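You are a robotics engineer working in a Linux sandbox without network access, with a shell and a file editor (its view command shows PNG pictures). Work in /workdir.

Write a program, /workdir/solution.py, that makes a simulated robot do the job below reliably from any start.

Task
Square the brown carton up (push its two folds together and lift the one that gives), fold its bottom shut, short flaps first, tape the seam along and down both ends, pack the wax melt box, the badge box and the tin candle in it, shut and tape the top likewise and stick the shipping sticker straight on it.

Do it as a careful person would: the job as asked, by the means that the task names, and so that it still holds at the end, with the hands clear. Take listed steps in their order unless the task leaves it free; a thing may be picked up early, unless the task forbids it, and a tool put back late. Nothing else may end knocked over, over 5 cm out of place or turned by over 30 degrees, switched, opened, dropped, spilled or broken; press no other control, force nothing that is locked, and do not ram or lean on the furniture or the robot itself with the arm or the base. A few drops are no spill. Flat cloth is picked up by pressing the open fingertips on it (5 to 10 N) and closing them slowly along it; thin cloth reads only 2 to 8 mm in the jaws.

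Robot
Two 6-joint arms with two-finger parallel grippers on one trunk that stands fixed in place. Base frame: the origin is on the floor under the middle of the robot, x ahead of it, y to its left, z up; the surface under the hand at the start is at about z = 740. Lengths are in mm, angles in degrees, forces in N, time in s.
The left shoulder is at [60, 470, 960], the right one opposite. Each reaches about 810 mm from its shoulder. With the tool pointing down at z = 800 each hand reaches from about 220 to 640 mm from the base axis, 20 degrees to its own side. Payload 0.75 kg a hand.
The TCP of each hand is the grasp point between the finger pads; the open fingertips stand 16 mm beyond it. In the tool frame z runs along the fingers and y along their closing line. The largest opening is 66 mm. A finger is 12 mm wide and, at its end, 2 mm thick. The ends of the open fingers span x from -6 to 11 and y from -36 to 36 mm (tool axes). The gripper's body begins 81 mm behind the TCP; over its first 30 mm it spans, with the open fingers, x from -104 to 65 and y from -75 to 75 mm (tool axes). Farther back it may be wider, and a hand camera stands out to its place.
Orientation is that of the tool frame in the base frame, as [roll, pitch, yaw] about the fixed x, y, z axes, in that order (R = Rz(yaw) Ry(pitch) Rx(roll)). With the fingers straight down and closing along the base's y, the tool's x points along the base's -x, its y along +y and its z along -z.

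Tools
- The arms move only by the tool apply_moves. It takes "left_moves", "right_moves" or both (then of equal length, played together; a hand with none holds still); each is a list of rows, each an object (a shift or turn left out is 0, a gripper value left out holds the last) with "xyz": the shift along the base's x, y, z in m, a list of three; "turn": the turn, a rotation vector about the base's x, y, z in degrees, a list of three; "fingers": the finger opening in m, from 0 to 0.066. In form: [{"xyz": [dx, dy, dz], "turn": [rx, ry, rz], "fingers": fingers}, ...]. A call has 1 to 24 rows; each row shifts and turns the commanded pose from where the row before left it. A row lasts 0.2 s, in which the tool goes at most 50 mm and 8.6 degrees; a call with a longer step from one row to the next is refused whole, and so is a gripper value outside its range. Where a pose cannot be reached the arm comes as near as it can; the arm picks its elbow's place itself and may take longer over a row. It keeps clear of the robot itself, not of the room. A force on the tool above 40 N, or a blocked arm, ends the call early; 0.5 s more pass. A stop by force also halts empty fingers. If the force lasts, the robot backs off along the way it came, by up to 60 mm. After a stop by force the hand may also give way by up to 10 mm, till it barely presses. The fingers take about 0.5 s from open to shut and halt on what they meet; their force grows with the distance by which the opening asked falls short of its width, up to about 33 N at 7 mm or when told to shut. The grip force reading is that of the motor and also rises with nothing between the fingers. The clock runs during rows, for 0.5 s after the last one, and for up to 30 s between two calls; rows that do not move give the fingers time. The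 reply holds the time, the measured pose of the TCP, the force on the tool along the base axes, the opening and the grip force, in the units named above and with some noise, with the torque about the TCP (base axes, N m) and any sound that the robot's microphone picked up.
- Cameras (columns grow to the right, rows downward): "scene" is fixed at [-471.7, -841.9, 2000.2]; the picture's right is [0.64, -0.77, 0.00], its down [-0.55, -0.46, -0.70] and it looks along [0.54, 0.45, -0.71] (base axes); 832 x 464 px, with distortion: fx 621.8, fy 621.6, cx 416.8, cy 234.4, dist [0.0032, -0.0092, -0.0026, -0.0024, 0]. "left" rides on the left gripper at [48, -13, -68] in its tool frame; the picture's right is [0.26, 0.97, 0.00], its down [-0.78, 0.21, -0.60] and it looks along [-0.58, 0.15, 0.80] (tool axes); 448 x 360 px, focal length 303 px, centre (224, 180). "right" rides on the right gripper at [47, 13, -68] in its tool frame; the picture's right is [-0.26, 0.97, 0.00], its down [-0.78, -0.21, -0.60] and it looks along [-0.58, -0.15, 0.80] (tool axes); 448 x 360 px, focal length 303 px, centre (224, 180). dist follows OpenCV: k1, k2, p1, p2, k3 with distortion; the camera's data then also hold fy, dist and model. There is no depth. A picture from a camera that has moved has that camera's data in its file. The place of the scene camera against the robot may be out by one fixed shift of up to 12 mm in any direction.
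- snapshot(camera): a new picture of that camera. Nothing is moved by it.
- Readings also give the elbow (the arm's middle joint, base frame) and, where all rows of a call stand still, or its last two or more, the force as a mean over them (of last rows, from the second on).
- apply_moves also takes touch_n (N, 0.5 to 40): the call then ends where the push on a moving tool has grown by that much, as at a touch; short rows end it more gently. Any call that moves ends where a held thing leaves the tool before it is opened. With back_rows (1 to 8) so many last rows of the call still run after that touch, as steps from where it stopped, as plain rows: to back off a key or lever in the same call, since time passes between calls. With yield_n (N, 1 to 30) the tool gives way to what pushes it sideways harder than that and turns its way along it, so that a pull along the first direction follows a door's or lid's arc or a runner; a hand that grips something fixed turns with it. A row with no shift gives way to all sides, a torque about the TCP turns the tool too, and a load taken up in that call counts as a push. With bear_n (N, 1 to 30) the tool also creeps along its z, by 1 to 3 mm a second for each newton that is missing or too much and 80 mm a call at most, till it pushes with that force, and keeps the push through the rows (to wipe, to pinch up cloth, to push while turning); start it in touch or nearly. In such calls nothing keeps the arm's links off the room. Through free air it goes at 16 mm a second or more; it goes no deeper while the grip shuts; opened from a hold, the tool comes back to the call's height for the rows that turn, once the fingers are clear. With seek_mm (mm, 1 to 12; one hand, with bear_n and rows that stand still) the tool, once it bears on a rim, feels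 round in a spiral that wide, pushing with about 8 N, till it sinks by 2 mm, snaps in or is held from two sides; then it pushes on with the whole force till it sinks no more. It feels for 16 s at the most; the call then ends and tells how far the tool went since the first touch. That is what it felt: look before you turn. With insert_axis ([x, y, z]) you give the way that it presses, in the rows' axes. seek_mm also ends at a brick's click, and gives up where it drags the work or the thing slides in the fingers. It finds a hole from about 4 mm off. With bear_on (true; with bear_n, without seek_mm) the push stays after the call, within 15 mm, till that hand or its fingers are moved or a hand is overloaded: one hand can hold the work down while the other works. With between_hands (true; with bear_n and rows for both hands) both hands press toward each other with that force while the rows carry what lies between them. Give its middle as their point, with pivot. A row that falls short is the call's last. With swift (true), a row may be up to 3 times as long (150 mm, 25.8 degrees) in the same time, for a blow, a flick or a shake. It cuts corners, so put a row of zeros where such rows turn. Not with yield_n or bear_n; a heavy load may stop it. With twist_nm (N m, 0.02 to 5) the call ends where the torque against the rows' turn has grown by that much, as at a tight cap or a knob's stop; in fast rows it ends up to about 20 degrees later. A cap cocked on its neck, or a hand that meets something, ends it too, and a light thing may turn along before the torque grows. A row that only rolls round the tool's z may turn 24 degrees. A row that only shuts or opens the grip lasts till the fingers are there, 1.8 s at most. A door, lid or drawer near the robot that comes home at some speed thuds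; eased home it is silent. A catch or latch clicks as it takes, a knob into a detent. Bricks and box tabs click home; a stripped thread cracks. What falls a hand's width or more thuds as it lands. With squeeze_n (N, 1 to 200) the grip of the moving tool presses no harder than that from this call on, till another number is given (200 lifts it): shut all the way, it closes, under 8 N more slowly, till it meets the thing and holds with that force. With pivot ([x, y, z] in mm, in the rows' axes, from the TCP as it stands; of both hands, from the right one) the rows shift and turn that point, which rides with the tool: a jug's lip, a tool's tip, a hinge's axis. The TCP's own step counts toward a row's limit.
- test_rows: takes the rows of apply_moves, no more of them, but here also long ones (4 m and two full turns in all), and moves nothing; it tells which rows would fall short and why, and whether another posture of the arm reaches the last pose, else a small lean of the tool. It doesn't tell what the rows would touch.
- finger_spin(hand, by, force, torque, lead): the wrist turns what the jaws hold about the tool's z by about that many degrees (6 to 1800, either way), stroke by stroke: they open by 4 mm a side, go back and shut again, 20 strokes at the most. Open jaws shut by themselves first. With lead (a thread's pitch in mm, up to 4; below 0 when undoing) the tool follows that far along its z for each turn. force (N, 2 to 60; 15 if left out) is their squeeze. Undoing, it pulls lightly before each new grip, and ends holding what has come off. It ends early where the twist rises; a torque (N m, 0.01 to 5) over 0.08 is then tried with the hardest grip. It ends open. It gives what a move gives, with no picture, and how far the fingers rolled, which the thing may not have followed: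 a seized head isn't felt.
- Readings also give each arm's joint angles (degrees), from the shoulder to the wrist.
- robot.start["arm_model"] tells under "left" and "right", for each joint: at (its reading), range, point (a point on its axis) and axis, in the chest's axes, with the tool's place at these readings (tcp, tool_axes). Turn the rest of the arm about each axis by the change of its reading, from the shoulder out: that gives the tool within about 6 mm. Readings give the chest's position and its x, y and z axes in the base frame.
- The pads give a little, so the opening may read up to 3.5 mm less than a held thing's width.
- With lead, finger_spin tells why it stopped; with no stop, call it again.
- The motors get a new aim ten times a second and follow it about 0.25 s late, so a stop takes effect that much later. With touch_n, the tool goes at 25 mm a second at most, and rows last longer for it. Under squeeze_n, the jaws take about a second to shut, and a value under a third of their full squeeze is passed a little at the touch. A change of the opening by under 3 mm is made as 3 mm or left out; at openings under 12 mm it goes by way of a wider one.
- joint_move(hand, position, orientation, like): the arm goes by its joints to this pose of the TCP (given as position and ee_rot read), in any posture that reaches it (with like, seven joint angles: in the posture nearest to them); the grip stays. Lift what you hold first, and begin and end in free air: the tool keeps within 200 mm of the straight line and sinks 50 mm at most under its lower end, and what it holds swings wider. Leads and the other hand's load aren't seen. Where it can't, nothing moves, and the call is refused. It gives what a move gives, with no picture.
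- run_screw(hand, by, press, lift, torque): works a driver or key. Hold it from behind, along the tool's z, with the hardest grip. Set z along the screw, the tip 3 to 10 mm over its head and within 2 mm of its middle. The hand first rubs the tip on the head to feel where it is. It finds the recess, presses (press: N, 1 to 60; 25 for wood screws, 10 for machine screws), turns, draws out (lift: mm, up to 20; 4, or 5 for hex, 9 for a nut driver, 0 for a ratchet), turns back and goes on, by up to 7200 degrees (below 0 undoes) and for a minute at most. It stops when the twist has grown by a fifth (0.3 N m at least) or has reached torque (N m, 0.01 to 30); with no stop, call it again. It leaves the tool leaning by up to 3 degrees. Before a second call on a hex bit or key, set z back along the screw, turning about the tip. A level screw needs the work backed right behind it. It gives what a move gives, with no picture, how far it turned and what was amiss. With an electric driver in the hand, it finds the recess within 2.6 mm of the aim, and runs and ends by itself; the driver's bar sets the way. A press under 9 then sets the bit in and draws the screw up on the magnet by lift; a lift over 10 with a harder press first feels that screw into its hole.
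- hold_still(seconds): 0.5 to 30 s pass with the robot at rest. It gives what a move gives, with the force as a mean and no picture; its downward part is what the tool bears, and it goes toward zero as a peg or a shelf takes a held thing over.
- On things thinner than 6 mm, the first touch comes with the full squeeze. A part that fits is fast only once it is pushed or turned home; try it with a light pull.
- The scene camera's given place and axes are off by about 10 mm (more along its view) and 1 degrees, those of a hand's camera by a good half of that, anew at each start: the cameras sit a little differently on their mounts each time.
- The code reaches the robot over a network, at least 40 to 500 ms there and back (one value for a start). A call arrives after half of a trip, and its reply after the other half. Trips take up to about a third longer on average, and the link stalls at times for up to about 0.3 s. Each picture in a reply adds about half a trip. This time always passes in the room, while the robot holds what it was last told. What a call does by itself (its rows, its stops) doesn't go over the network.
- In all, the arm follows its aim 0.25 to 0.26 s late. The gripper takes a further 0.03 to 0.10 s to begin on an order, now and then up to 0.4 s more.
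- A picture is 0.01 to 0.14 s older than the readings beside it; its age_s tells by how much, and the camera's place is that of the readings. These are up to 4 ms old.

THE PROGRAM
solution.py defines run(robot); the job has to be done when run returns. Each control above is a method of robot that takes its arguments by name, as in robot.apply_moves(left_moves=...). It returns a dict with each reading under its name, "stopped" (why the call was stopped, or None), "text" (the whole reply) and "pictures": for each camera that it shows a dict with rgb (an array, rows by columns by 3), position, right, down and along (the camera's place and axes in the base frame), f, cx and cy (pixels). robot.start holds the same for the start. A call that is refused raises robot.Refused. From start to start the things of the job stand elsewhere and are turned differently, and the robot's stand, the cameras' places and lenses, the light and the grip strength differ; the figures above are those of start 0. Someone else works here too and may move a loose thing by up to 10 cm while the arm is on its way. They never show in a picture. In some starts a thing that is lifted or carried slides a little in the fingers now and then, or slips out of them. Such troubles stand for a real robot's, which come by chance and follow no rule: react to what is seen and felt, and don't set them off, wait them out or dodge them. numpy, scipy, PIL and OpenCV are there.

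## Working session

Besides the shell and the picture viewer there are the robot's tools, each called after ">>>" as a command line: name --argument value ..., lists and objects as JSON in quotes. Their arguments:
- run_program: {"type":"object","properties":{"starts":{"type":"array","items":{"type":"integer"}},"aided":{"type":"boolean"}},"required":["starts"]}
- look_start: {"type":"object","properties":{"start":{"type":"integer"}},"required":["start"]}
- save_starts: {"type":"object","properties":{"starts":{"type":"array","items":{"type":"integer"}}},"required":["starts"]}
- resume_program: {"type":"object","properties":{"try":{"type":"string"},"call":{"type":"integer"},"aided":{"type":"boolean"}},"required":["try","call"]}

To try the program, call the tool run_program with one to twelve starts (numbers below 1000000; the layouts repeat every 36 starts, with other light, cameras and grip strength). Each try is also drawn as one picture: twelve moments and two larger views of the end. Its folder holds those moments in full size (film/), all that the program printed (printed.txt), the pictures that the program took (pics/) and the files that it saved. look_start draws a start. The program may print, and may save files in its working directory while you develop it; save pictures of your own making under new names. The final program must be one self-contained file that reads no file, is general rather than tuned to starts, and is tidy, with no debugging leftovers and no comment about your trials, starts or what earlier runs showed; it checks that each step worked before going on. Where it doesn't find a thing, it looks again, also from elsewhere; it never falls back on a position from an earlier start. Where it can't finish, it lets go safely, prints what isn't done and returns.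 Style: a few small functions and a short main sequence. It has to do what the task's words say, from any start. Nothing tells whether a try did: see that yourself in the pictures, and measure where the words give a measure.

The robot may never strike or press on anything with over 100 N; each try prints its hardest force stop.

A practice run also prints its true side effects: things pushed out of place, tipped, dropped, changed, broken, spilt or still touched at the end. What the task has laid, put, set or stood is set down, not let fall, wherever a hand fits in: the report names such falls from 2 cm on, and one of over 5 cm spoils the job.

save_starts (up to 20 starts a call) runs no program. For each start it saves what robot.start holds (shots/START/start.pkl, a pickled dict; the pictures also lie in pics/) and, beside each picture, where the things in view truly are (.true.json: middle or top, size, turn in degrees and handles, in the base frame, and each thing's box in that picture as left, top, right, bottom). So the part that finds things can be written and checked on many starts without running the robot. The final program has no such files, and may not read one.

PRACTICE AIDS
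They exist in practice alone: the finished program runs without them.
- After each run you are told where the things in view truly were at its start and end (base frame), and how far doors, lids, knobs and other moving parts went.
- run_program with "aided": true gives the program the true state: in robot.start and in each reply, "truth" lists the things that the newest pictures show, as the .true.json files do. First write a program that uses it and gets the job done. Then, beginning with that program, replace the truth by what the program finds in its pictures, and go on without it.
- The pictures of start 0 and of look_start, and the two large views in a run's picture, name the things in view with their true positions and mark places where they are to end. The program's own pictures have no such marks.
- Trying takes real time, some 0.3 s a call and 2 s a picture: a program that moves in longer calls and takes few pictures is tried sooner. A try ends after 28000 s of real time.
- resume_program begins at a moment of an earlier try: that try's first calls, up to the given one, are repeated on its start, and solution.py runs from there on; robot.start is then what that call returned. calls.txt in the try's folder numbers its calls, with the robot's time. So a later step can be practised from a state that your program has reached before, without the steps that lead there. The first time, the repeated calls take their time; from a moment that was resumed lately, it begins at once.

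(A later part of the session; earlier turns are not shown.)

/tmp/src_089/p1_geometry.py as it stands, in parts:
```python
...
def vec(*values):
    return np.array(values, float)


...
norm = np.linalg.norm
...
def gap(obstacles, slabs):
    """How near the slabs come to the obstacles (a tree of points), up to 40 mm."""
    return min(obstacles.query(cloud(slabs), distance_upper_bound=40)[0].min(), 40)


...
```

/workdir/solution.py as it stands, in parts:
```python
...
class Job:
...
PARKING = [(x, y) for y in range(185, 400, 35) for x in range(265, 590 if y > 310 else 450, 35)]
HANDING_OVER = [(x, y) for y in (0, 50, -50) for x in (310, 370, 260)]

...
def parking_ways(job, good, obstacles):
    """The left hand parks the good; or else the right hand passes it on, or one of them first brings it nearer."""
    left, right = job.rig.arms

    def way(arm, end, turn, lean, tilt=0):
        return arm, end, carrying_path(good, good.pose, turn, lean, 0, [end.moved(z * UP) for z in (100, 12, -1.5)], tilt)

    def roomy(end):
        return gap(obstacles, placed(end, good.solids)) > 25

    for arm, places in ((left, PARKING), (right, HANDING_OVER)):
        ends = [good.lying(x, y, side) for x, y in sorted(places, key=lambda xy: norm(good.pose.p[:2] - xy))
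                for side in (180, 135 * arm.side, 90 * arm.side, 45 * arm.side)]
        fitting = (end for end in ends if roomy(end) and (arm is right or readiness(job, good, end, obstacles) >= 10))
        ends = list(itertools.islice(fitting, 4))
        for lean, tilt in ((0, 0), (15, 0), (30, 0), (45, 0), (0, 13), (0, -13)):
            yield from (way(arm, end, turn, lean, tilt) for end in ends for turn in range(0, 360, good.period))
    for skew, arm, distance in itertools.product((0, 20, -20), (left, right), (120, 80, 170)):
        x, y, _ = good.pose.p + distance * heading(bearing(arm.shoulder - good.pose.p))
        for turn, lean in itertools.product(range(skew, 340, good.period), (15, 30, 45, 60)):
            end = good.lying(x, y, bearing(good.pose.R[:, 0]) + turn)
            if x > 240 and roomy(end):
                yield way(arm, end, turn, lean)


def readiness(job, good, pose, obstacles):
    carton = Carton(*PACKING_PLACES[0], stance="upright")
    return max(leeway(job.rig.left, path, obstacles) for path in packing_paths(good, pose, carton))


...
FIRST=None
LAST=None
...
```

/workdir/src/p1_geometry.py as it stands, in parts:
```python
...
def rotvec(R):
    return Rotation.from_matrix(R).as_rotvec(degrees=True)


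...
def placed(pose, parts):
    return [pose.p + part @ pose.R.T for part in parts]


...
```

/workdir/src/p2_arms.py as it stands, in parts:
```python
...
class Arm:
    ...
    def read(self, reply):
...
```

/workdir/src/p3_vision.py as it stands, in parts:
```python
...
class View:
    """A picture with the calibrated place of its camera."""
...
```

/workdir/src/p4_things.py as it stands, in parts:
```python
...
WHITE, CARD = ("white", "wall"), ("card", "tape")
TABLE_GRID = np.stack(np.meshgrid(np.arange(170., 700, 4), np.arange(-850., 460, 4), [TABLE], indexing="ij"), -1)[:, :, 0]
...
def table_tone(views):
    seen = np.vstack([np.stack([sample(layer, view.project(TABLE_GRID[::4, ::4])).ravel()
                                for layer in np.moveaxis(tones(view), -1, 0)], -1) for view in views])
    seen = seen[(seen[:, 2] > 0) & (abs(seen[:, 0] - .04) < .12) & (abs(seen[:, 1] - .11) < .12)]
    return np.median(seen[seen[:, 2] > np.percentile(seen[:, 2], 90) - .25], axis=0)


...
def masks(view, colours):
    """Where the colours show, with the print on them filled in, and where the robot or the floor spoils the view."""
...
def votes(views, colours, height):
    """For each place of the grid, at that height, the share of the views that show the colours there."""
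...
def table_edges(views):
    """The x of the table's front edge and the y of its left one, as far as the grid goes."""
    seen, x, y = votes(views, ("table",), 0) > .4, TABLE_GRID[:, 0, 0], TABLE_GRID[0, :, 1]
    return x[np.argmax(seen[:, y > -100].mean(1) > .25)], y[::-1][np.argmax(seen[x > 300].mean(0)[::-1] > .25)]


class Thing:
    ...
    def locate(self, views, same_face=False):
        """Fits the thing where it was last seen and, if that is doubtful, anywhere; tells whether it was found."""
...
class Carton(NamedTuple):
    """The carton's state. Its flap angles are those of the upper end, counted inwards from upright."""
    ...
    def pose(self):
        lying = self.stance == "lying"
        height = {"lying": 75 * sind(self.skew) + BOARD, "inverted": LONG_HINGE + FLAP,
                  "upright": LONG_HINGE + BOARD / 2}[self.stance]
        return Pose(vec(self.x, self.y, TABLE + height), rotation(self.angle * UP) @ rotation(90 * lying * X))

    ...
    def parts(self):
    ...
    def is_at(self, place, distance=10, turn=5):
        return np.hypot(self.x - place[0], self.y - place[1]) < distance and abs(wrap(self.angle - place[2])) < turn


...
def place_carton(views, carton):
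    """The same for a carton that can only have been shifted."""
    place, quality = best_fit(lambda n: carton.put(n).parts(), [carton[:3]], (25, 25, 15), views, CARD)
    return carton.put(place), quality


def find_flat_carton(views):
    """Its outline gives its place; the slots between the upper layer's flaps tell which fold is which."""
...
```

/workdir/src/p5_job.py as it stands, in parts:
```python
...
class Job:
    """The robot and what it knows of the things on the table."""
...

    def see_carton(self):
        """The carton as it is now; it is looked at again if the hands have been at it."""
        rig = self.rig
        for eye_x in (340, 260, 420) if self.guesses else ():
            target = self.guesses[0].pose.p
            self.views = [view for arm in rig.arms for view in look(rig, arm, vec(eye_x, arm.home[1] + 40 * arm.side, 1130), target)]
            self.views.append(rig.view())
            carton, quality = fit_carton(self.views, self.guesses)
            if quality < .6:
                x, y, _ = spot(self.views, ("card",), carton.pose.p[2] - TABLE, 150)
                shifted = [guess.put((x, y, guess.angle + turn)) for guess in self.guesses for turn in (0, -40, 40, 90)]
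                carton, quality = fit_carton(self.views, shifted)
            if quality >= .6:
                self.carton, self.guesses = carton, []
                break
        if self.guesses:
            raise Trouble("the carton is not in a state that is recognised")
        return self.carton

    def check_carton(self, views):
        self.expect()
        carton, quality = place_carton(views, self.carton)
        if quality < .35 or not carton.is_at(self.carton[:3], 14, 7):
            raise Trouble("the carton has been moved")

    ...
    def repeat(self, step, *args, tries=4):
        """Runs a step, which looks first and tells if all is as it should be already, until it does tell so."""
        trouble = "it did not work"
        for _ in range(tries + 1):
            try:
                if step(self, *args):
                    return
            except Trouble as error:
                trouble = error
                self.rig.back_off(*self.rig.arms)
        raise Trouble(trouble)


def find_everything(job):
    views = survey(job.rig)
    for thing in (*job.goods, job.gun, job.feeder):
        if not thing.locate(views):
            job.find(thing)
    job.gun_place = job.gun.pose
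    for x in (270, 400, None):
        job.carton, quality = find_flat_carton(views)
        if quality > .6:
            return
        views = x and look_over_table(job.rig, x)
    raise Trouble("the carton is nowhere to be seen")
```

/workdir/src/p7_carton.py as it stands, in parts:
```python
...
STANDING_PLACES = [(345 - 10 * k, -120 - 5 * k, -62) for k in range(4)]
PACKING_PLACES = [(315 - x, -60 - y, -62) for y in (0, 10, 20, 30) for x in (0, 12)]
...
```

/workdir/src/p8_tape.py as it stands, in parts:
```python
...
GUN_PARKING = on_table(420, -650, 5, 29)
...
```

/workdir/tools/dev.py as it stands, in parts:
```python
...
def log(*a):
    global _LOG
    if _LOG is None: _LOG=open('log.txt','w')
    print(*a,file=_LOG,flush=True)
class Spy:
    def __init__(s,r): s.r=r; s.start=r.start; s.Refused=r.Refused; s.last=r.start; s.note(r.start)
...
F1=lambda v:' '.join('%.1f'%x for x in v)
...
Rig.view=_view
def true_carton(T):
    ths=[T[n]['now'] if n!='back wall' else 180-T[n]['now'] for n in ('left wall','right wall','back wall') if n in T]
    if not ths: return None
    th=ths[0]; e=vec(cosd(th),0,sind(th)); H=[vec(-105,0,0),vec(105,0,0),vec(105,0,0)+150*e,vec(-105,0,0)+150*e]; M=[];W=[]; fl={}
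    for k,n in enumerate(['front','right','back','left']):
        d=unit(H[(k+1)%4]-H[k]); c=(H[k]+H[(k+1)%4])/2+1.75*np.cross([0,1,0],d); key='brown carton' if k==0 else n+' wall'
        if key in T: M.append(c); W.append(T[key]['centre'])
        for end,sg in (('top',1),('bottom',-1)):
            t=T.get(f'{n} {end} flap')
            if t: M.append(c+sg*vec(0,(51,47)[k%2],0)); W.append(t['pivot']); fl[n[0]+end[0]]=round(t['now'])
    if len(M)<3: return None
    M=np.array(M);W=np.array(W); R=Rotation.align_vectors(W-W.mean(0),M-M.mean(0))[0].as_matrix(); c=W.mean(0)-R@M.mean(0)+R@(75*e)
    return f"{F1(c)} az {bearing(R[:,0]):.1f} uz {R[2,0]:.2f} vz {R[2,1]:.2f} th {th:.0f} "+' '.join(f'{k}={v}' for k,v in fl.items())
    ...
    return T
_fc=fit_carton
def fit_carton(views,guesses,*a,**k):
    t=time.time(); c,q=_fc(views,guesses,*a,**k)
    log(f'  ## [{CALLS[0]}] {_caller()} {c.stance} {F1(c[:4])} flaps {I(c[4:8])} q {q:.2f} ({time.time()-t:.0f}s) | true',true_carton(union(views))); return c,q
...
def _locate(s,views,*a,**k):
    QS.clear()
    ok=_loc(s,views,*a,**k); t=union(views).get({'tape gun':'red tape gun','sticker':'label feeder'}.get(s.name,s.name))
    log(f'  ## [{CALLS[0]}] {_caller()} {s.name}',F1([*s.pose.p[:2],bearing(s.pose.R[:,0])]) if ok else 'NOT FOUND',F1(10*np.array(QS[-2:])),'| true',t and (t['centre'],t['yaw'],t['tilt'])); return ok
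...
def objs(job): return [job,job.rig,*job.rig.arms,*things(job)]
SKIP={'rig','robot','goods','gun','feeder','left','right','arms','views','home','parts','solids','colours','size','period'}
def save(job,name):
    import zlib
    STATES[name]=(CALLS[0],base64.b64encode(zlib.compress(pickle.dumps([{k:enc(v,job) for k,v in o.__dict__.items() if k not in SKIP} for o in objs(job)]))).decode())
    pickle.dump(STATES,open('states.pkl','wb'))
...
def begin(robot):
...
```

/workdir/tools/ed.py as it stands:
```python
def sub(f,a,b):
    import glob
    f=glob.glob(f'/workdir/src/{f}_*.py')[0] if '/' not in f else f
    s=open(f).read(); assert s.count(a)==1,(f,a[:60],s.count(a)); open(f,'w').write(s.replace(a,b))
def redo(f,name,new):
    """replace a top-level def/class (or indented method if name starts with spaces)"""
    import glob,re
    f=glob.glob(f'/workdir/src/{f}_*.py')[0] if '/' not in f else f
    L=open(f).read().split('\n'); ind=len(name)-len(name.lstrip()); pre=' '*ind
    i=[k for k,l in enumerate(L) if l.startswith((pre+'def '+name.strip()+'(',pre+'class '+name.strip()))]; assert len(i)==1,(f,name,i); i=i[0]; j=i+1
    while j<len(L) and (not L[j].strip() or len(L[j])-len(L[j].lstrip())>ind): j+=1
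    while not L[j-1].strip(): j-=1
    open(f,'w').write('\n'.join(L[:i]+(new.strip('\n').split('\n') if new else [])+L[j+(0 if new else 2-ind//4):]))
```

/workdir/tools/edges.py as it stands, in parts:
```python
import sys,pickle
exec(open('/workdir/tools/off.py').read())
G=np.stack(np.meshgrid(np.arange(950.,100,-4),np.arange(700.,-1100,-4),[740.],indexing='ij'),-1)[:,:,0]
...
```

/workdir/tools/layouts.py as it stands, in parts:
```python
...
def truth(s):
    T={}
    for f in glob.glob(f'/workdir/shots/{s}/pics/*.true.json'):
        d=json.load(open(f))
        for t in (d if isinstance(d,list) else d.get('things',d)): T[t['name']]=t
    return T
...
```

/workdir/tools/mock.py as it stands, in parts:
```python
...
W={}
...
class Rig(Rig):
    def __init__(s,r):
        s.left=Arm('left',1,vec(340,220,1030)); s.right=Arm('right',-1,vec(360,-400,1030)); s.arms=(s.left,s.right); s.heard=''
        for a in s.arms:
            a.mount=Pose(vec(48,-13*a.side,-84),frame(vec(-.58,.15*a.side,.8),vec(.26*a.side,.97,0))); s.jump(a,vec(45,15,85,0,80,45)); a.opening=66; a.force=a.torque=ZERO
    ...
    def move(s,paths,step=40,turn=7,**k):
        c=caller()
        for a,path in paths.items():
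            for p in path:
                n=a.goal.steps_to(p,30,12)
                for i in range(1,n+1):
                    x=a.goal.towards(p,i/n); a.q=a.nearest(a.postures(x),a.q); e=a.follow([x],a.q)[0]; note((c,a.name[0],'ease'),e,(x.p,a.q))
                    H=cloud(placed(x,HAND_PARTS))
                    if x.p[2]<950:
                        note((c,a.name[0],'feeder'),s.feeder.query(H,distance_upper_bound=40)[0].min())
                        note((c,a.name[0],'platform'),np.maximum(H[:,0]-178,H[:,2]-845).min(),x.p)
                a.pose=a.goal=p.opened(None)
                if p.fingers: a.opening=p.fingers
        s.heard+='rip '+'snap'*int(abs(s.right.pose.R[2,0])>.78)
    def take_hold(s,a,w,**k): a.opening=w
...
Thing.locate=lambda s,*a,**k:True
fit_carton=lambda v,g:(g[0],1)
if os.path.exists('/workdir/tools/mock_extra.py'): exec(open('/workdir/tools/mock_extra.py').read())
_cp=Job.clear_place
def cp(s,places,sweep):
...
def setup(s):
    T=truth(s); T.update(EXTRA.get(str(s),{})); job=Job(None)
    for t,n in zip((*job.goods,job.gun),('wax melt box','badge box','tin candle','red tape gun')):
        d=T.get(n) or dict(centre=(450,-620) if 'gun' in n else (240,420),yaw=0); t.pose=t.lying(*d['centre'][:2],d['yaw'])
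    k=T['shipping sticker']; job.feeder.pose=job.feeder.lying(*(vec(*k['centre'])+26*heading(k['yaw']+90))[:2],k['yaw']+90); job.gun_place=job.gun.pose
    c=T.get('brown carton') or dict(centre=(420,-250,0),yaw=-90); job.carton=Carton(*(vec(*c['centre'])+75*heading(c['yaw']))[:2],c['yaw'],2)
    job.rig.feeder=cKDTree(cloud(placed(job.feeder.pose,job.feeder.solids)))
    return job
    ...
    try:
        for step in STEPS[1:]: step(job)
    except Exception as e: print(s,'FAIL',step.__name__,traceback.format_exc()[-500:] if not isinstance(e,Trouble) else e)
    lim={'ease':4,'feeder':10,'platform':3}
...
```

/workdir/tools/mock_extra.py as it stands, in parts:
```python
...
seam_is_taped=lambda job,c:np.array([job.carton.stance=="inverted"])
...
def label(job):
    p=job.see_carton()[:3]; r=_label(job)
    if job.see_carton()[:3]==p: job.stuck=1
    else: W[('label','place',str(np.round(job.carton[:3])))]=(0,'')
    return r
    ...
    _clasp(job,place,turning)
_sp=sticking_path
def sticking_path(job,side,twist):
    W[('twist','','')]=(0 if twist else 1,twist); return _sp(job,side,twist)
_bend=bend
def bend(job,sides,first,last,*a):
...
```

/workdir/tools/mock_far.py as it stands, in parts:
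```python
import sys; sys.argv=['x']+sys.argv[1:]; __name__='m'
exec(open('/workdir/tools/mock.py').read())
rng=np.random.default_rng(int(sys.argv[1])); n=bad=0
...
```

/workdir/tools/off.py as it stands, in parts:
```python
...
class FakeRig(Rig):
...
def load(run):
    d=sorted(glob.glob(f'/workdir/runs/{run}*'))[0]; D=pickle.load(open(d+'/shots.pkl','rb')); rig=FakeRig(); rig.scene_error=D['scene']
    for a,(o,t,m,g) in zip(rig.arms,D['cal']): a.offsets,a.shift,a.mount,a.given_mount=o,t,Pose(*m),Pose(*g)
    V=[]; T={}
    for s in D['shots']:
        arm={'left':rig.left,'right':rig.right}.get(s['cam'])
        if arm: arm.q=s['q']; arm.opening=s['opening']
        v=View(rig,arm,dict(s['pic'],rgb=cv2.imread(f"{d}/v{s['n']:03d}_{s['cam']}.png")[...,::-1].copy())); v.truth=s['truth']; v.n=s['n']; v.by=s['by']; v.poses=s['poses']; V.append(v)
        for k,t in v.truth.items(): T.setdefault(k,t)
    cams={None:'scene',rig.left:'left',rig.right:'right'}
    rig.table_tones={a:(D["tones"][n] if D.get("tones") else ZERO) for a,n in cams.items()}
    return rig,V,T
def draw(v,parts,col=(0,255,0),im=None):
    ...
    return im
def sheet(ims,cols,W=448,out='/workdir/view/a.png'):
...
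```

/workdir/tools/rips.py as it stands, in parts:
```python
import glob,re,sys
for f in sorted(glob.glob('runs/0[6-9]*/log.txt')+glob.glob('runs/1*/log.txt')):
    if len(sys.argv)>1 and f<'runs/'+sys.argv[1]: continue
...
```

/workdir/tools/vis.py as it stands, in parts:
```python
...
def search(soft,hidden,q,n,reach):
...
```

```bash
cd /workdir; cat > src/p9_main.py <<'EOF'


# ---------------------------------------------------------------- the job

def clear_the_bench(job):
    job.repeat(slide_gun, GUN_PARKING)
    for good in sorted(job.goods, key=lambda good: norm(good.pose.p - job.rig.left.shoulder)):
        job.repeat(park, good)


def pack_all(job):
    for good in job.goods:
        job.repeat(pack, good)


STEPS = {"finding the things": lambda job: job.repeat(find_everything, tries=1),
         "clearing the bench": clear_the_bench,
         "squaring the carton up": lambda job: job.repeat(square_up),
         "standing it bottom up": lambda job: job.repeat(stand_on_end),
         "folding the bottom shut": lambda job: job.repeat(shut_flaps, STANDING_PLACES),
         "taping the bottom": lambda job: job.repeat(tape, tries=5),
         "turning the carton over": lambda job: job.repeat(turn_over),
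         "opening the top out": lambda job: job.repeat(open_out),
         "packing the goods": pack_all,
         "folding the top shut": lambda job: job.repeat(shut_flaps, PACKING_PLACES),
         "taping the top": lambda job: job.repeat(tape, tries=5),
         "sticking the sticker on": lambda job: job.repeat(label),
         "putting the tape gun back": lambda job: job.repeat(slide_gun, job.gun_place, tries=9)}


def run(robot):
    job, names = Job(robot), list(STEPS)
    for k, name in enumerate(names):
        try:
            STEPS[name](job)
        except Trouble as trouble:
            print(f"Stopped, as {trouble}. Not done: {', '.join(names[k:])}.")
            return
    print("The carton is packed, taped and labelled.")
EOF
python3 - <<'EOF'
exec(open('/workdir/tools/ed.py').read())
sub('p5',"""            except Trouble as error:
                trouble = error
""","""            except (Trouble, ValueError, cv2.error, self.rig.robot.Refused) as error:
                trouble = error
""")
sub('p5',"""        if quality > .6:
            return
        views = x""","""        if quality > .6:
            return True
        views = x""")
sub('p5',"""        trouble = "it did not work"
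""","""        trouble = "repeated tries did not work"
""")
# dev
D='/workdir/tools/dev.py'
redo(D,'run','''
NAMES='find_everything clear_the_bench erect stand shut_bottom tape_bottom flip flare fill shut_top tape_top sticker gun_back'.split()
_rep=Job.repeat
def _repeat(s,step,*a,**k):
    def f(*b):
        try: return step(*b)
        except Trouble: raise
        except Exception: log('  ## EXCEPTION',traceback.format_exc()[-900:]); raise
    return _rep(s,f,*a,**k)
Job.repeat=_repeat
def run(robot):
    job=begin(robot); t0=time.time()
    for name,step in list(zip(NAMES,STEPS.values()))[NAMES.index(FIRST) if FIRST else 0:NAMES.index(LAST)+1 if LAST else None]:
        save(job,name); log(f'==== {name} call {CALLS[0]} real {time.time()-t0:.0f} sim {job.rig.robot.last["time"]}')
        try: step(job)
        except Exception: log('==== FAILED',traceback.format_exc()[-700:]); print('FAILED',name)
        else: continue
        if name not in('fill','tape_top','sticker') and not(name=='tape_bottom' and not job.guesses and seam_is_taped(job,job.carton).mean()>.7): return
    save(job,'end'); log(f'==== end call {CALLS[0]} real {time.time()-t0:.0f} sim {job.rig.robot.last["time"]}')
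''')
sub(D,"'period'}","'period','own_colours','faces'}")
M='/workdir/tools/mock.py'
sub(M,"s.heard=''\n","s.heard=''; s.table_front,s.table_left=FRONT,420; s.robot=type('R',(),{'Refused':KeyError})\n")
sub(M,"W={}\n","W={}; FRONT=float(os.environ.get('FRONT',200))\n")
sub(M,"fit_carton=lambda v,g:(g[0],1)\n","fit_carton=lambda v,g:(g[0],1)\nplace_carton=lambda v,c:(c,1)\n")
sub(M,"for step in STEPS[1:]: step(job)","for name,step in list(STEPS.items())[1:]: step(job)")
sub(M,"step.__name__,traceback","name,traceback")
sub(M,"s.heard+='rip '+","s.heard+='rip rip '+")
E='/workdir/tools/mock_extra.py'
sub(E,"job.stuck=1","job.stuck=vec(0,0,0)")
sub(E,"""_sp=sticking_path
def sticking_path(job,side,twist):
    W[('twist','','')]=(0 if twist else 1,twist); return _sp(job,side,twist)
""","""_ps=peel_sticker
def peel_sticker(job):
    g=_ps(job); W[('twist','','')]=(0 if g.p[1] else 1,(g.p[1],np.round(rotvec(g.R)))); return g
""")
O='/workdir/tools/off.py'
sub(O,"s.arms=(s.left,s.right)\n","s.arms=(s.left,s.right); s.table_front,s.table_left=170,420\n")
EOF
cat tools/dev.py | tail -25; python3 tools/mock.py 3
```

```text
    global JOB
    job=JOB=Job(spy)
    if STATE: restore(job)
    if LATER:
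        CALLS[0]=LATER; job.rig.take(robot.start); job.expect()
        for a in job.rig.arms: a.settle()
    return job
NAMES='find_everything clear_the_bench erect stand shut_bottom tape_bottom flip flare fill shut_top tape_top sticker gun_back'.split()
_rep=Job.repeat
def _repeat(s,step,*a,**k):
    def f(*b):
        try: return step(*b)
        except Trouble: raise
        except Exception: log('  ## EXCEPTION',traceback.format_exc()[-900:]); raise
    return _rep(s,f,*a,**k)
Job.repeat=_repeat
def run(robot):
    job=begin(robot); t0=time.time()
    for name,step in list(zip(NAMES,STEPS.values()))[NAMES.index(FIRST) if FIRST else 0:NAMES.index(LAST)+1 if LAST else None]:
        save(job,name); log(f'==== {name} call {CALLS[0]} real {time.time()-t0:.0f} sim {job.rig.robot.last["time"]}')
        try: step(job)
        except Exception: log('==== FAILED',traceback.format_exc()[-700:]); print('FAILED',name)
        else: continue
        if name not in('fill','tape_top','sticker') and not(name=='tape_bottom' and not job.guesses and seam_is_taped(job,job.carton).mean()>.7): return
    save(job,'end'); log(f'==== end call {CALLS[0]} real {time.time()-t0:.0f} sim {job.rig.robot.last["time"]}')
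3 6s 
    park l feeder 4  
    turn_over place [ 330 -190    2] 0  
    shift place [ 330 -190    2] 0  
    open_out l ease 1 (([ 328., -139.,  972.]), ([ 62.,  52.,  26.,  13.,  75., 154.])) 
    label l feeder 7  
    twist   0 (np.float64(26.0), ([  45., -124.,  115.]))
```

```bash
cd /workdir; time tools/mockall | grep -v ' place ' | cut -c1-130 | head -90
```

```text
0 5s 
3 7s 
 park l feeder 4 
 open_out l ease 1 (([ 328, -139, 972]), ([ 62, 52, 26, 13, 75, 154])) 
 label l feeder 7 
 twist 0 (npfloat64(260), ([ 45, -124, 115]))
6 5s 
7 6s 
8 7s 
 park l feeder 9 
 square_up l ease 0 (([ 340, -176, 744]), ([ 62, 70, 37, 24, 43, -132])) 
 twist 0 (npfloat64(120), ([90, 79, 45]))
9 8s 
 twist 0 (npfloat64(240), ([-79, 103, -77]))
13 7s 
 twist 0 (npfloat64(120), ([-84, 96, -66]))
17 FAIL clearing the bench there is no room
20 6s 
 twist 0 (npfloat64(120), ([-84, 96, -66]))
23 6s 
 park r feeder 3 
24 7s 
 park l feeder 2 
 twist 0 (npfloat64(260), ([93, 43, 4]))
25 5s 
 twist 0 (npfloat64(120), ([-84, 96, -66]))
30 6s 
 slide_flat r ease 2 (([426, -3, 831]), ([ 52, 62, 27, 0, 90, -36]))
31 8s 
real	1m49.033s
user	3m31.102s
sys	0m0.168s
```

```bash
cd /workdir; python3 tools/mock.py 17 -c | cut -c1-150; python3 - <<'EOF'
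import sys,json; sys.path.insert(0,'tools')
from layouts import truth
T=truth(17); print({k:(v['centre'],v['yaw']) for k,v in T.items() if 'flap' not in k and 'wall' not in k}); print(json.load(open('tools/truths.json')).get('17'))
EOF
W=150 tools/st 089_start17 find_everything; W=150 tools/st 089_start17 clear_the_bench
```

```text
17 FAIL clearing the bench there is no room
17 2s 
    carry bad l [342. 327.] [342. 325.] 45 -1  
    carry tin l [313. 113.] [300. 185.] 0 -1  
    carry wax l [485.  99.] [425. 151.] 15 -1 
==== find_everything call 0 real 0 sim 0.0
## [42] find_everything wax melt box 481.9 98.8 12.4 7.0 | true ([482.0, 98.0, 756.0], 12.0, 0)
## [42] find_everything badge box 335.8 322.0 63.0 7.9 | true ([339.0, 321.0, 754.0], -117.0, 0)
## [42] find_everything tin candle 311.1 113.0 -30.3 7.8 | true ([313.0, 113.0, 758.0], 107.0, 0)
## [42] find_everything tape gun 387.0 -417.0 10.7 7.2 | true ([383.0, -416.0, 769.0], 10.0, 0)
## [42] find_everything sticker 478.1 289.0 0.1 8.2 | true ([480.0, 290.0, 777.0], -90.0, 0)
## [42] find_flat_carton lying 352.7 -134.5 -88.0 2.4 flaps 0 0 0 0 q 0.90 | true 352.0 -134.0 746.2 az -88.7 uz -0.00 vz -0.00 th 2 ft=0 fb=0 rt=0 rb
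==== clear_the_bench call 42 real 757 sim 61.4
## [45] look_at tape gun 387.5 -418.0 10.6 9.2 | true ([383.0, -416.0, 769.0], 10.0, 0)
## [49] grasp_gun tape gun 384.5 -420.2 10.6 9.0 | true ([383.0, -416.0, 769.0], 10.0, 0)
## [59] look_at tape gun 420.4 -642.2 5.6 8.5 | true ([414.0, -642.0, 769.0], 5.0, 0)
## [62] look_at badge box 336.3 322.6 63.4 8.2 | true ([339.0, 321.0, 754.0], -117.0, 0)
## [66] carry badge box 338.5 325.4 62.9 6.8 | true ([339.0, 321.0, 754.0], -117.0, 0)
## [78] look_at badge box 330.0 326.9 -179.8 8.9 | true ([333.0, 326.0, 754.0], 180.0, 0)
## [81] look_at tin candle 311.2 114.0 -27.4 7.7 | true ([313.0, 113.0, 758.0], 107.0, 0)
## [85] carry tin candle 310.1 115.0 -26.3 8.8 | true ([313.0, 113.0, 758.0], 107.0, 0)
## [98] look_at tin candle 299.2 184.6 -171.3 7.9 | true ([300.0, 183.0, 758.0], -90.0, 0)
## [101] look_at wax melt box 479.3 100.0 12.3 7.6 | true ([482.0, 98.0, 756.0], 12.0, 0)
## [105] carry wax melt box 480.0 99.7 12.4 6.4 | true ([482.0, 98.0, 756.0], 12.0, 0)
## [117] look_at wax melt box 584.4 395.0 134.6 7.4 | true ([585.0, 393.0, 756.0], -46.0, 0)Traceback (most recent call last):
  File "<stdin>", line 3, in <module>
KeyError: 'centre'
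```

```bash
cd /workdir; cat tools/edges.py; python3 - <<'EOF'
exec(open('tools/off.py').read())
for r in sorted(glob.glob('runs/089*'))+sorted(glob.glob('runs/085*')):
    try: rig,V,T=load(r.split('/')[1])
    except Exception as e: print(r,e); continue
    W=[v for v in V if v.n<=45 and (not v.arm or v.camera.R[2,2]<-.6)]
    print(r,table_edges(W))
EOF
```

```text
import sys,pickle
exec(open('/workdir/tools/off.py').read())
G=np.stack(np.meshgrid(np.arange(950.,100,-4),np.arange(700.,-1100,-4),[740.],indexing='ij'),-1)[:,:,0]
def rect(s):
    st=pickle.load(open(f'/workdir/shots/{s}/start.pkl','rb')); rig=FakeRig(); rig.scene_error=np.zeros(6); v=View(rig,None,st['pictures']['scene'])
    p=v.project(G).astype('f4'); return cv2.remap(v.rgb[...,::-1].copy(),p[...,0],p[...,1],cv2.INTER_LINEAR)
if __name__=='__main__':
    ims=[]
    for s in map(int,sys.argv[1:]):
        im=rect(s)
        for x in (200,300): im[(950-x)//4,::4]=(0,0,255)
        for y in (400,0,-800): im[::4,(700-y)//4]=(0,0,255)
        cv2.putText(im,str(s),(3,16),0,.6,(0,255,255),2); ims.append(im)
    while len(ims)%4: ims.append(ims[0]*0)
    cv2.imwrite('/workdir/view/a.png',np.vstack([np.hstack(ims[i:i+4]) for i in range(0,len(ims),4)]))
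runs/089_start1 (np.float64(170.0), np.float64(458.0))
runs/089_start13 (np.float64(190.0), np.float64(418.0))
runs/089_start15 (np.float64(274.0), np.float64(458.0))
runs/089_start17 (np.float64(190.0), np.float64(458.0))
runs/089_start20 (np.float64(170.0), np.float64(458.0))
runs/089_start24 (np.float64(170.0), np.float64(458.0))
runs/089_start3 (np.float64(170.0), np.float64(458.0))
runs/089_start34 (np.float64(270.0), np.float64(418.0))
runs/089_start36 (np.float64(190.0), np.float64(458.0))
runs/089_start38 (np.float64(214.0), np.float64(458.0))
runs/089_start5 (np.float64(170.0), np.float64(458.0))
runs/089_start8 (np.float64(186.0), np.float64(458.0))
runs/085_start0 (np.float64(190.0), np.float64(458.0))
runs/085_start15 (np.float64(206.0), np.float64(458.0))
runs/085_start16 (np.float64(190.0), np.float64(458.0))
runs/085_start24 (np.float64(190.0), np.float64(418.0))
runs/085_start3 (np.float64(190.0), np.float64(458.0))
runs/085_start33 (np.float64(182.0), np.float64(458.0))
runs/085_start8 (np.float64(190.0), np.float64(454.0))
```

```bash
cd /workdir; python3 tools/edges.py 15 17 34 13 24 3 8 23
```

```text
(no output)
```

View /workdir/view/a.png

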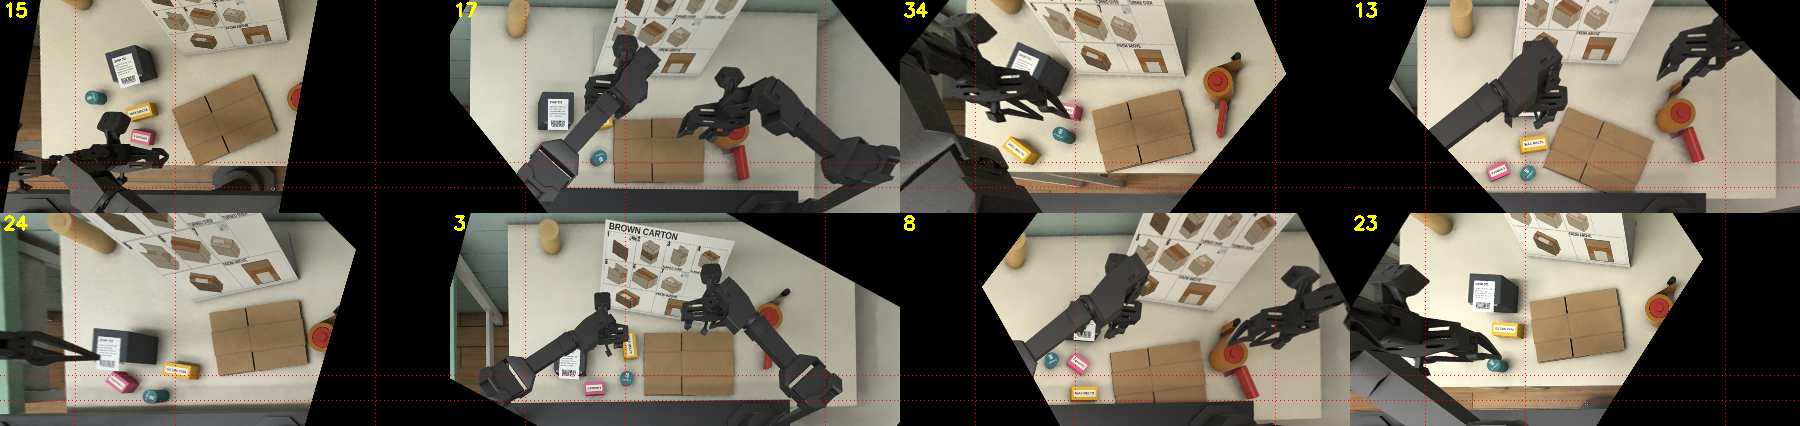

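```bash
cd /workdir; python3 - <<'EOF'
exec(open('tools/off.py').read())
import json
E={}
for s in range(36):
    st=pickle.load(open(f'/workdir/shots/{s}/start.pkl','rb')); rig=FakeRig(); rig.scene_error=np.zeros(6); v=View(rig,None,st['pictures']['scene']); rig.table_tones={None:table_tone([v])}
    seen=votes([v],('table',),0)>.3; x,y=TABLE_GRID[:,0,0],TABLE_GRID[0,:,1]
    f=x[np.argmax(seen[:,y>-600].mean(1)>.15)]; l=y[::-1][np.argmax(seen[x>300].mean(0)[::-1]>.15)]
    E[s]=(float(f),float(l))
print(E); json.dump(E,open('tools/edges.json','w'))
EOF
```

```text
{0: (210.0, 458.0), 1: (206.0, 458.0), 2: (186.0, 458.0), 3: (194.0, 458.0), 4: (202.0, 458.0), 5: (218.0, 458.0), 6: (174.0, 458.0), 7: (186.0, 418.0), 8: (190.0, 350.0), 9: (230.0, 406.0), 10: (186.0, 458.0), 11: (182.0, 458.0), 12: (186.0, 458.0), 13: (182.0, 430.0), 14: (210.0, 458.0), 15: (222.0, 458.0), 16: (190.0, 458.0), 17: (194.0, 458.0), 18: (190.0, 458.0), 19: (174.0, 458.0), 20: (226.0, 422.0), 21: (190.0, 458.0), 22: (178.0, 458.0), 23: (170.0, 458.0), 24: (178.0, 454.0), 25: (178.0, 458.0), 26: (214.0, 458.0), 27: (182.0, 458.0), 28: (194.0, 458.0), 29: (174.0, 458.0), 30: (218.0, 458.0), 31: (186.0, 406.0), 32: (214.0, 418.0), 33: (170.0, 458.0), 34: (222.0, 442.0), 35: (190.0, 458.0)}
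```

```bash
cd /workdir; python3 - <<'EOF'
exec(open('/workdir/tools/ed.py').read())
M='/workdir/tools/mock.py'
sub(M,"    job.rig.feeder=cKDTree","    job.rig.table_front=275 if s in (12,15,23,25,29,33,34) else 210; job.rig.table_left=float(os.environ.get('LEFT',410 if s in (7,8,9,13,20,24,31,32,34) else 458))\n    job.rig.feeder=cKDTree")
sub('p6','''    def roomy(end):
        on_top = end.p[0] > job.rig.table_front + 35 and end.p[1] < job.rig.table_left - 35
        return on_top and gap(obstacles, placed(end, good.solids)) > 25

    for arm, places in ((left, PARKING), (right, HANDING_OVER)):
''','''    def roomy(end, margin=25):
        on_top = end.p[0] > job.rig.table_front + 35 and end.p[1] < job.rig.table_left - 35
        return on_top and gap(obstacles, placed(end, good.solids)) > margin

    for arm, places, margin in ((left, PARKING, 25), (right, HANDING_OVER, 25), (left, TIGHT_PARKING, 12)):
''')
sub('p6','''        fitting = (end for end in ends if roomy(end) and (arm is right or readiness(job, good, end, obstacles) >= 10))
''','''        fitting = (end for end in ends if roomy(end, margin) and (arm is right or readiness(job, good, end, obstacles) >= 10))
''')
sub('p6','''HANDING_OVER =''','''TIGHT_PARKING = [(x, y) for y in range(175, 420, 15) for x in range(245, 590 if y > 310 else 450, 15)]
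HANDING_OVER =''')
EOF
(LEFT=410 python3 tools/mock.py 17 15 23 34 -c | cut -c1-120) & (python3 tools/mock.py 12 25 29 33 -c | cut -c1-120); wait
```

```text
12 5s 
    carry wax l [452. 148.] [440. 325.] 0 -1  
    carry wax l [425. 340.] [327. -82.] 18 -1  
    carry bad l [369. 284.] [305. -42.] 7 -1  
    carry tin l [349. 193.] [317. -64.] 16 -1 
25 5s 
    carry wax l [332. 110.] [440. 290.] 0 -1  
    carry wax l [419. 290.] [327. -82.] 18 -1  
    carry bad l [344. 271.] [305. -42.] 7 -1  
    carry tin l [438. 186.] [317. -64.] 16 -1  
    twist   0 (np.float64(12.0), ([-84.,  96., -66.]))
29 5s 
    carry wax l [407. 100.] [405. 185.] 0 -1  
    carry wax l [384. 185.] [327. -82.] 18 -1  
    carry bad l [345. 270.] [305. -42.] 7 -1  
    carry tin l [460. 285.] [317. -64.] 16 -1 
33 5s 
    carry bad l [617. 133.] [340. 185.] 30 -1  
    carry wax l [448. 180.] [327. -82.] 18 -1  
    carry bad l [362. 185.] [305. -42.] 7 -1  
    carry tin l [460. 272.] [317. -64.] 16 -1 
17 7s 
    carry bad l [342. 327.] [342. 325.] 45 -1  
    carry tin l [313. 113.] [300. 185.] 0 -1  
    carry wax l [485.  99.] [398. 175.] 15 -1  
    carry wax l [374. 175.] [327. -82.] 18 -1  
    carry bad l [362. 325.] [305. -42.] 7 -1  
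    carry tin l [303. 185.] [317. -64.] 16 -1 
15 5s 
    carry bad l [383. 142.] [370. 185.] 0 -1  
    carry wax l [483. 145.] [440. 255.] 0 -1  
    carry wax l [425. 270.] [327. -82.] 18 -1  
    carry bad l [397. 185.] [305. -42.] 7 -1  
    carry tin l [534. 323.] [317. -64.] 16 -1 
23 7s 
    carry tin l [350.  97.] [335. 325.] 0 -1  
    carry wax r [491.  67.] [377.  50.] 45 -1  
    park r feeder 3  
    carry wax l [370.  50.] [475. 325.] 0 -1  
    carry wax l [454. 325.] [327. -82.] 18 -1  
    carry bad l [381. 238.] [305. -42.] 7 -1  
    carry tin l [337. 327.] [317. -64.] 16 -1 
34 6s 
    carry tin l [406.  11.] [440. 255.] 0 -1  
    carry bad r [503.   5.] [375.  -0.] 30 -1  
    carry bad l [370.   0.] [335. 290.] 0 -1  
    carry wax l [359. 192.] [327. -82.] 18 -1  
    carry bad l [362. 290.] [305. -42.] 7 -1  
    carry tin l [443. 255.] [317. -64.] 16 -1 
```

```bash
cd /workdir; cat > tools/reg.py <<'EOF'
exec(open('/workdir/tools/off.py').read())
import re
src=open('/workdir/tools/dev.py').read(); F1=lambda v:' '.join('%.1f'%x for x in v)
exec(src[src.index('def true_carton'):src.index('_fc=fit_carton')])
for r in sys.argv[1:]:
    rig,V,T=load(r); d=glob.glob(f'/workdir/runs/{r}')[0]; D=pickle.load(open(d+'/shots.pkl','rb'))
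    for a,m in zip(rig.arms,D['fingers']): a.finger_mask=np.float32(np.unpackbits(m).reshape(360,448))
    L=open(d+'/log.txt').read(); n0=int(re.search(r'==== clear_the_bench call (\d+)',L)[1])
    W=[v for v in V if v.n<=n0 and (not v.arm or v.camera.R[2,2]<-.6)][-12:]; rig.table_front,rig.table_left=table_edges(W)
    job=Job.__new__(Job); Rig0=Rig; Rig=lambda r:rig; job.__init__(None); Rig=Rig0
    out=[]
    for t in (*job.goods,job.gun,job.feeder):
        ok=t.locate(W); tr=T.get({'tape gun':'red tape gun','sticker':'label feeder'}.get(t.name,t.name))
        out.append(f"{t.name[:3]} {norm(t.pose.p[:2]-tr['centre'][:2]):.0f}" if ok and tr else t.name+' --')
    c,q=find_flat_carton(W); print(r,out,F1(c[:3]),round(q,2),'|',true_carton(T)[:28])
    # see_carton fits and check_carton
    for m in re.finditer(r'## \[(\d+)\] (\w+) (lying|inverted|upright) ([-\d. ]+) flaps ([-\d ]+) q ([\d.]+)',L):
        n=int(m[1]); 
        if m[2] not in('see_carton','check_carton'): continue
        g=Carton(*map(float,m[4].split()),*map(float,m[5].split()),m[3]); vs=[v for v in V if n-(5 if m[2]=='see_carton' else 3)<v.n<=n][-3:]
        if m[2]=='see_carton': c,q=fit_carton(vs,[g]); print('   see',n,m[3][:3],'q',m[6],'->%.2f'%q,'d %.1f %.1f'%(np.hypot(c.x-g.x,c.y-g.y),c.angle-g.angle)) if q<.7 or np.hypot(c.x-g.x,c.y-g.y)>3 else 0; last=c
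        else:
            c,q=place_carton(vs,last)
            if q<.55 or not c.is_at(last[:3],7,3): print('   check',n,len(vs),m[3][:3],'q',m[6],'->%.2f'%q,'d %.1f %.1f'%(np.hypot(c.x-last.x,c.y-last.y),c.angle-last.angle))
EOF
(python3 tools/reg.py 089_start13 089_start15 089_start34 > /tmp/r1.txt 2>&1 & python3 tools/reg.py 089_start17 089_start24 089_start3 089_start36 089_start8 > /tmp/r2.txt 2>&1; wait); cat /tmp/r1.txt /tmp/r2.txt
```

```text
089_start13 ['wax 2', 'bad 1', 'tin 2', 'tap 7', 'sti 5'] 335.8 -283.0 -112.8 0.97 | 345.5 -286.9 752.4 az -107.5
Traceback (most recent call last):
  File "/workdir/tools/reg.py", line 23, in <module>
    c,q=place_carton(vs,last)
                        ^^^^
NameError: name 'last' is not defined. Did you mean: 'list'?
089_start17 ['wax 1', 'bad 3', 'tin 2', 'tap 4', 'sti 2'] 352.6 -134.5 -88.1 0.91 | 352.0 -134.0 746.2 az -88.7 
Traceback (most recent call last):
  File "/workdir/tools/reg.py", line 23, in <module>
    c,q=place_carton(vs,last)
                        ^^^^
NameError: name 'last' is not defined. Did you mean: 'list'?
```

```bash
cd /workdir; sed -i "s/    # see_carton fits and check_carton/    last=c/" tools/reg.py
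(python3 tools/reg.py 089_start13 089_start15 089_start34 > /tmp/r1.txt 2>&1 & python3 tools/reg.py 089_start17 089_start24 089_start3 089_start36 089_start8 > /tmp/r2.txt 2>&1; wait); cat /tmp/r1.txt /tmp/r2.txt; grep -E 'find_flat|check_carton' runs/089_start13/log.txt | head -3 | cut -c1-200
```

```text
089_start13 ['wax 2', 'bad 1', 'tin 2', 'tap 7', 'sti 5'] 335.8 -283.0 -112.8 0.97 | 345.5 -286.9 752.4 az -107.5
089_start15 ['wax 3', 'bad 4', 'tin 3', 'tap 3', 'sti 2'] 451.6 -178.9 -66.8 0.87 | 449.3 -179.0 746.2 az -66.8 
   check 188 3 inv q 0.61 ->0.52 d 5.5 0.6
   see 213 inv q 0.65 ->0.77 d 7.7 0.4
   check 217 2 inv q 0.80 ->0.65 d 12.5 0.5
   see 387 upr q 0.61 ->0.68 d 1.4 -0.9
   check 393 3 upr q 0.52 ->0.50 d 2.8 -1.1
   check 415 3 upr q 0.43 ->0.49 d 4.7 -0.7
   check 434 2 upr q 0.51 ->0.33 d 2.5 -3.6
   see 447 upr q 0.51 ->0.61 d 0.8 -0.3
   see 447 upr q 0.54 ->0.60 d 1.8 -0.3
   see 467 upr q 0.70 ->0.81 d 3.3 -0.5
   see 491 upr q 0.68 ->0.69 d 6.1 -0.0
   see 515 upr q 0.68 ->0.69 d 5.2 0.1
   see 585 upr q 0.65 ->0.73 d 3.8 0.3
   see 609 upr q 0.66 ->0.66 d 4.3 -0.6
   check 615 3 upr q 0.52 ->0.46 d 2.4 0.2
   see 640 upr q 0.62 ->0.50 d 7.5 -0.1
   check 644 2 upr q 0.46 ->0.52 d 6.0 0.6
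   see 655 upr q 0.14 ->0.68 d 46.9 0.0
   see 660 upr q 0.18 ->0.37 d 5.7 -2.9
   see 695 upr q 0.49 ->0.66 d 0.3 -0.2
   see 695 upr q 0.48 ->0.66 d 0.3 -0.1
   see 764 upr q 0.13 ->0.28 d 35.7 -32.4
   see 782 upr q 0.72 ->0.77 d 5.8 0.5
   see 791 upr q 0.72 ->0.76 d 5.8 0.3
   see 800 upr q 0.72 ->0.77 d 5.8 0.3
   see 849 upr q 0.70 ->0.74 d 7.2 0.6
089_start34 ['wax 2', 'bad 3', 'tin 2', 'tap 5', 'sti 2'] 431.2 -283.8 -76.5 0.98 | 432.3 -281.4 746.2 az -76.1 
089_start17 ['wax 1', 'bad 3', 'tin 2', 'tap 4', 'sti 2'] 352.6 -134.5 -88.1 0.91 | 352.0 -134.0 746.2 az -88.7 
   see 747 upr q 0.23 ->0.60 d 18.9 -17.1
   see 833 upr q 0.69 ->0.69 d 0.2 -0.0
   see 893 upr q 0.62 ->0.62 d 0.0 0.0
   see 917 upr q 0.40 ->0.43 d 0.5 0.1
   see 917 upr q 0.42 ->0.44 d 0.0 -0.0
   see 922 upr q 0.39 ->0.41 d 0.2 -0.0
   see 922 upr q 0.35 ->0.38 d 0.7 0.2
   see 927 upr q 0.45 ->0.45 d 5.0 0.1
   see 927 upr q 0.44 ->0.46 d 2.8 0.1
Traceback (most recent call last):
  File "/workdir/tools/reg.py", line 7, in <module>
    for a,m in zip(rig.arms,D['fingers']): a.finger_mask=np.float32(np.unpackbits(m).reshape(360,448))
                                                                    ~~~~~~~~~~~~~^^^
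TypeError: Expected an input array of unsigned byte data type
  ## [40] find_flat_carton lying 335.8 -283.1 -112.8 1.3 flaps 0 0 0 0 q 0.96 (51s) | true 338.4 -281.1 746.5 az -112.5 uz 0.00 vz 0.00 th 2 ft=0 fb=0 bt=0 bb=0 lt=0 lb=0
  ## [140] check_carton lying 335.9 -282.4 -113.0 1.2 flaps 0 0 0 0 q 0.95 (1s) | true 338.3 -281.1 746.4 az -112.6 uz 0.00 vz -0.00 th 2 ft=0 fb=0 rt=0 bt=0 bb=0 lt=0 lb=0
  ## [160] check_carton lying 340.5 -314.4 -104.8 1.1 flaps 0 0 0 0 q 0.95 (1s) | true 343.6 -313.2 746.5 az -104.3 uz 0.00 vz -0.00 th 2 ft=0 fb=0 bt=0 bb=0 lt=0 lb=0
```

```bash
cd /workdir; cat > /tmp/t1.py <<'EOF'
exec(open('/workdir/tools/reg.py').read().split('for r in sys.argv')[0])
r='089_start15'; rig,V,T=load(r); rig.table_front=274; L=open(f'/workdir/runs/{r}/log.txt').read(); ims=[]
for m in re.finditer(r'## \[(\d+)\] see_carton (lying|inverted|upright) ([-\d. ]+) flaps ([-\d ]+) q ([\d.]+).*true (.*)',L):
    n=int(m[1])
    if n not in (213,387,447,491,585,609,640): continue
    g=Carton(*map(float,m[3].split()),*map(float,m[4].split()),m[2]); vs=[v for v in V if n-5<v.n<=n][-3:]
    c,q=fit_carton(vs,[g]); print(n,'old',F1(g[:4]),'new',F1(c[:4]),np.round(c[4:8]),'%.2f'%q,'|',m[6][:95])
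    if n in (447,640):
        for v in vs: 
            sh,hd=masks(v,CARD); im=v.rgb[...,::-1].copy(); im[hd>.3]=im[hd>.3]//2+np.uint8([100,0,0]); ims.append(draw(v,c.parts(),im=im))
sheet(ims,3,560)
EOF
python3 /tmp/t1.py
```

```text
213 old 340.9 -119.9 -63.3 88.6 new 336.5 -113.6 -62.9 81.4 [ 9. 88. -1. 88.] 0.77 | 340.0 -121.2 866.3 az -62.0 uz 0.00 vz -1.00 th 90 ft=1 fb=0 rt=0 rb=89 bb=-2 lt=0 lb=87
387 old 330.2 -111.7 2.7 92.6 new 330.8 -110.4 1.8 93.8 [-51.   2. -25.   4.] 0.68 | 329.0 -112.6 792.3 az -177.4 uz -0.00 vz 1.00 th 88 ft=-41 fb=90 rt=0 bt=-38 bb=90 lt=0 lb=90
447 old 327.9 -105.6 0.2 94.1 new 328.6 -105.2 -0.1 94.7 [-51.   3. -24.   4.] 0.61 | 327.3 -108.0 792.2 az -179.1 uz -0.00 vz 1.00 th 87 ft=-41 fb=90 rt=0 bt=-38 bb=90 lt=0
447 old 326.9 -105.8 0.2 93.5 new 328.6 -105.2 -0.1 94.7 [-51.   3. -24.   5.] 0.60 | 327.3 -108.0 792.2 az -179.1 uz -0.00 vz 1.00 th 87 ft=-41 fb=90 rt=0 bt=-38 bb=90 lt=0
491 old 312.6 -59.1 -61.8 92.8 new 309.6 -53.8 -61.8 87.9 [-51.   3. -37.   5.] 0.69 | 311.0 -57.5 792.2 az 117.8 uz 0.00 vz 1.00 th 87 ft=-41 rt=0 rb=90 bt=-38 bb=90 lt=0
585 old 313.8 -59.2 -62.5 94.6 new 312.2 -55.7 -62.2 91.7 [-40.   6. -38.   5.] 0.73 | 311.0 -57.5 792.2 az 117.8 uz 0.00 vz 1.00 th 87 ft=-41 rt=0 rb=90 bt=-38 bb=90 lt=0
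609 old 312.9 -57.5 -61.9 93.0 new 311.2 -53.5 -62.5 89.7 [-52.   5. -38.   5.] 0.66 | 311.0 -57.5 792.2 az 117.8 uz 0.00 vz 1.00 th 87 ft=-41 rt=0 rb=90 bt=-38 bb=90 lt=0
640 old 315.1 -60.2 -62.2 95.9 new 311.3 -53.8 -62.3 89.7 [-41. -14. -37. -57.] 0.50 | 311.5 -57.0 792.3 az 118.1 uz -0.00 vz 1.00 th 87 ft=-41 rt=84 rb=90 bt=-38 bb=90 lt=86 lb=90
```

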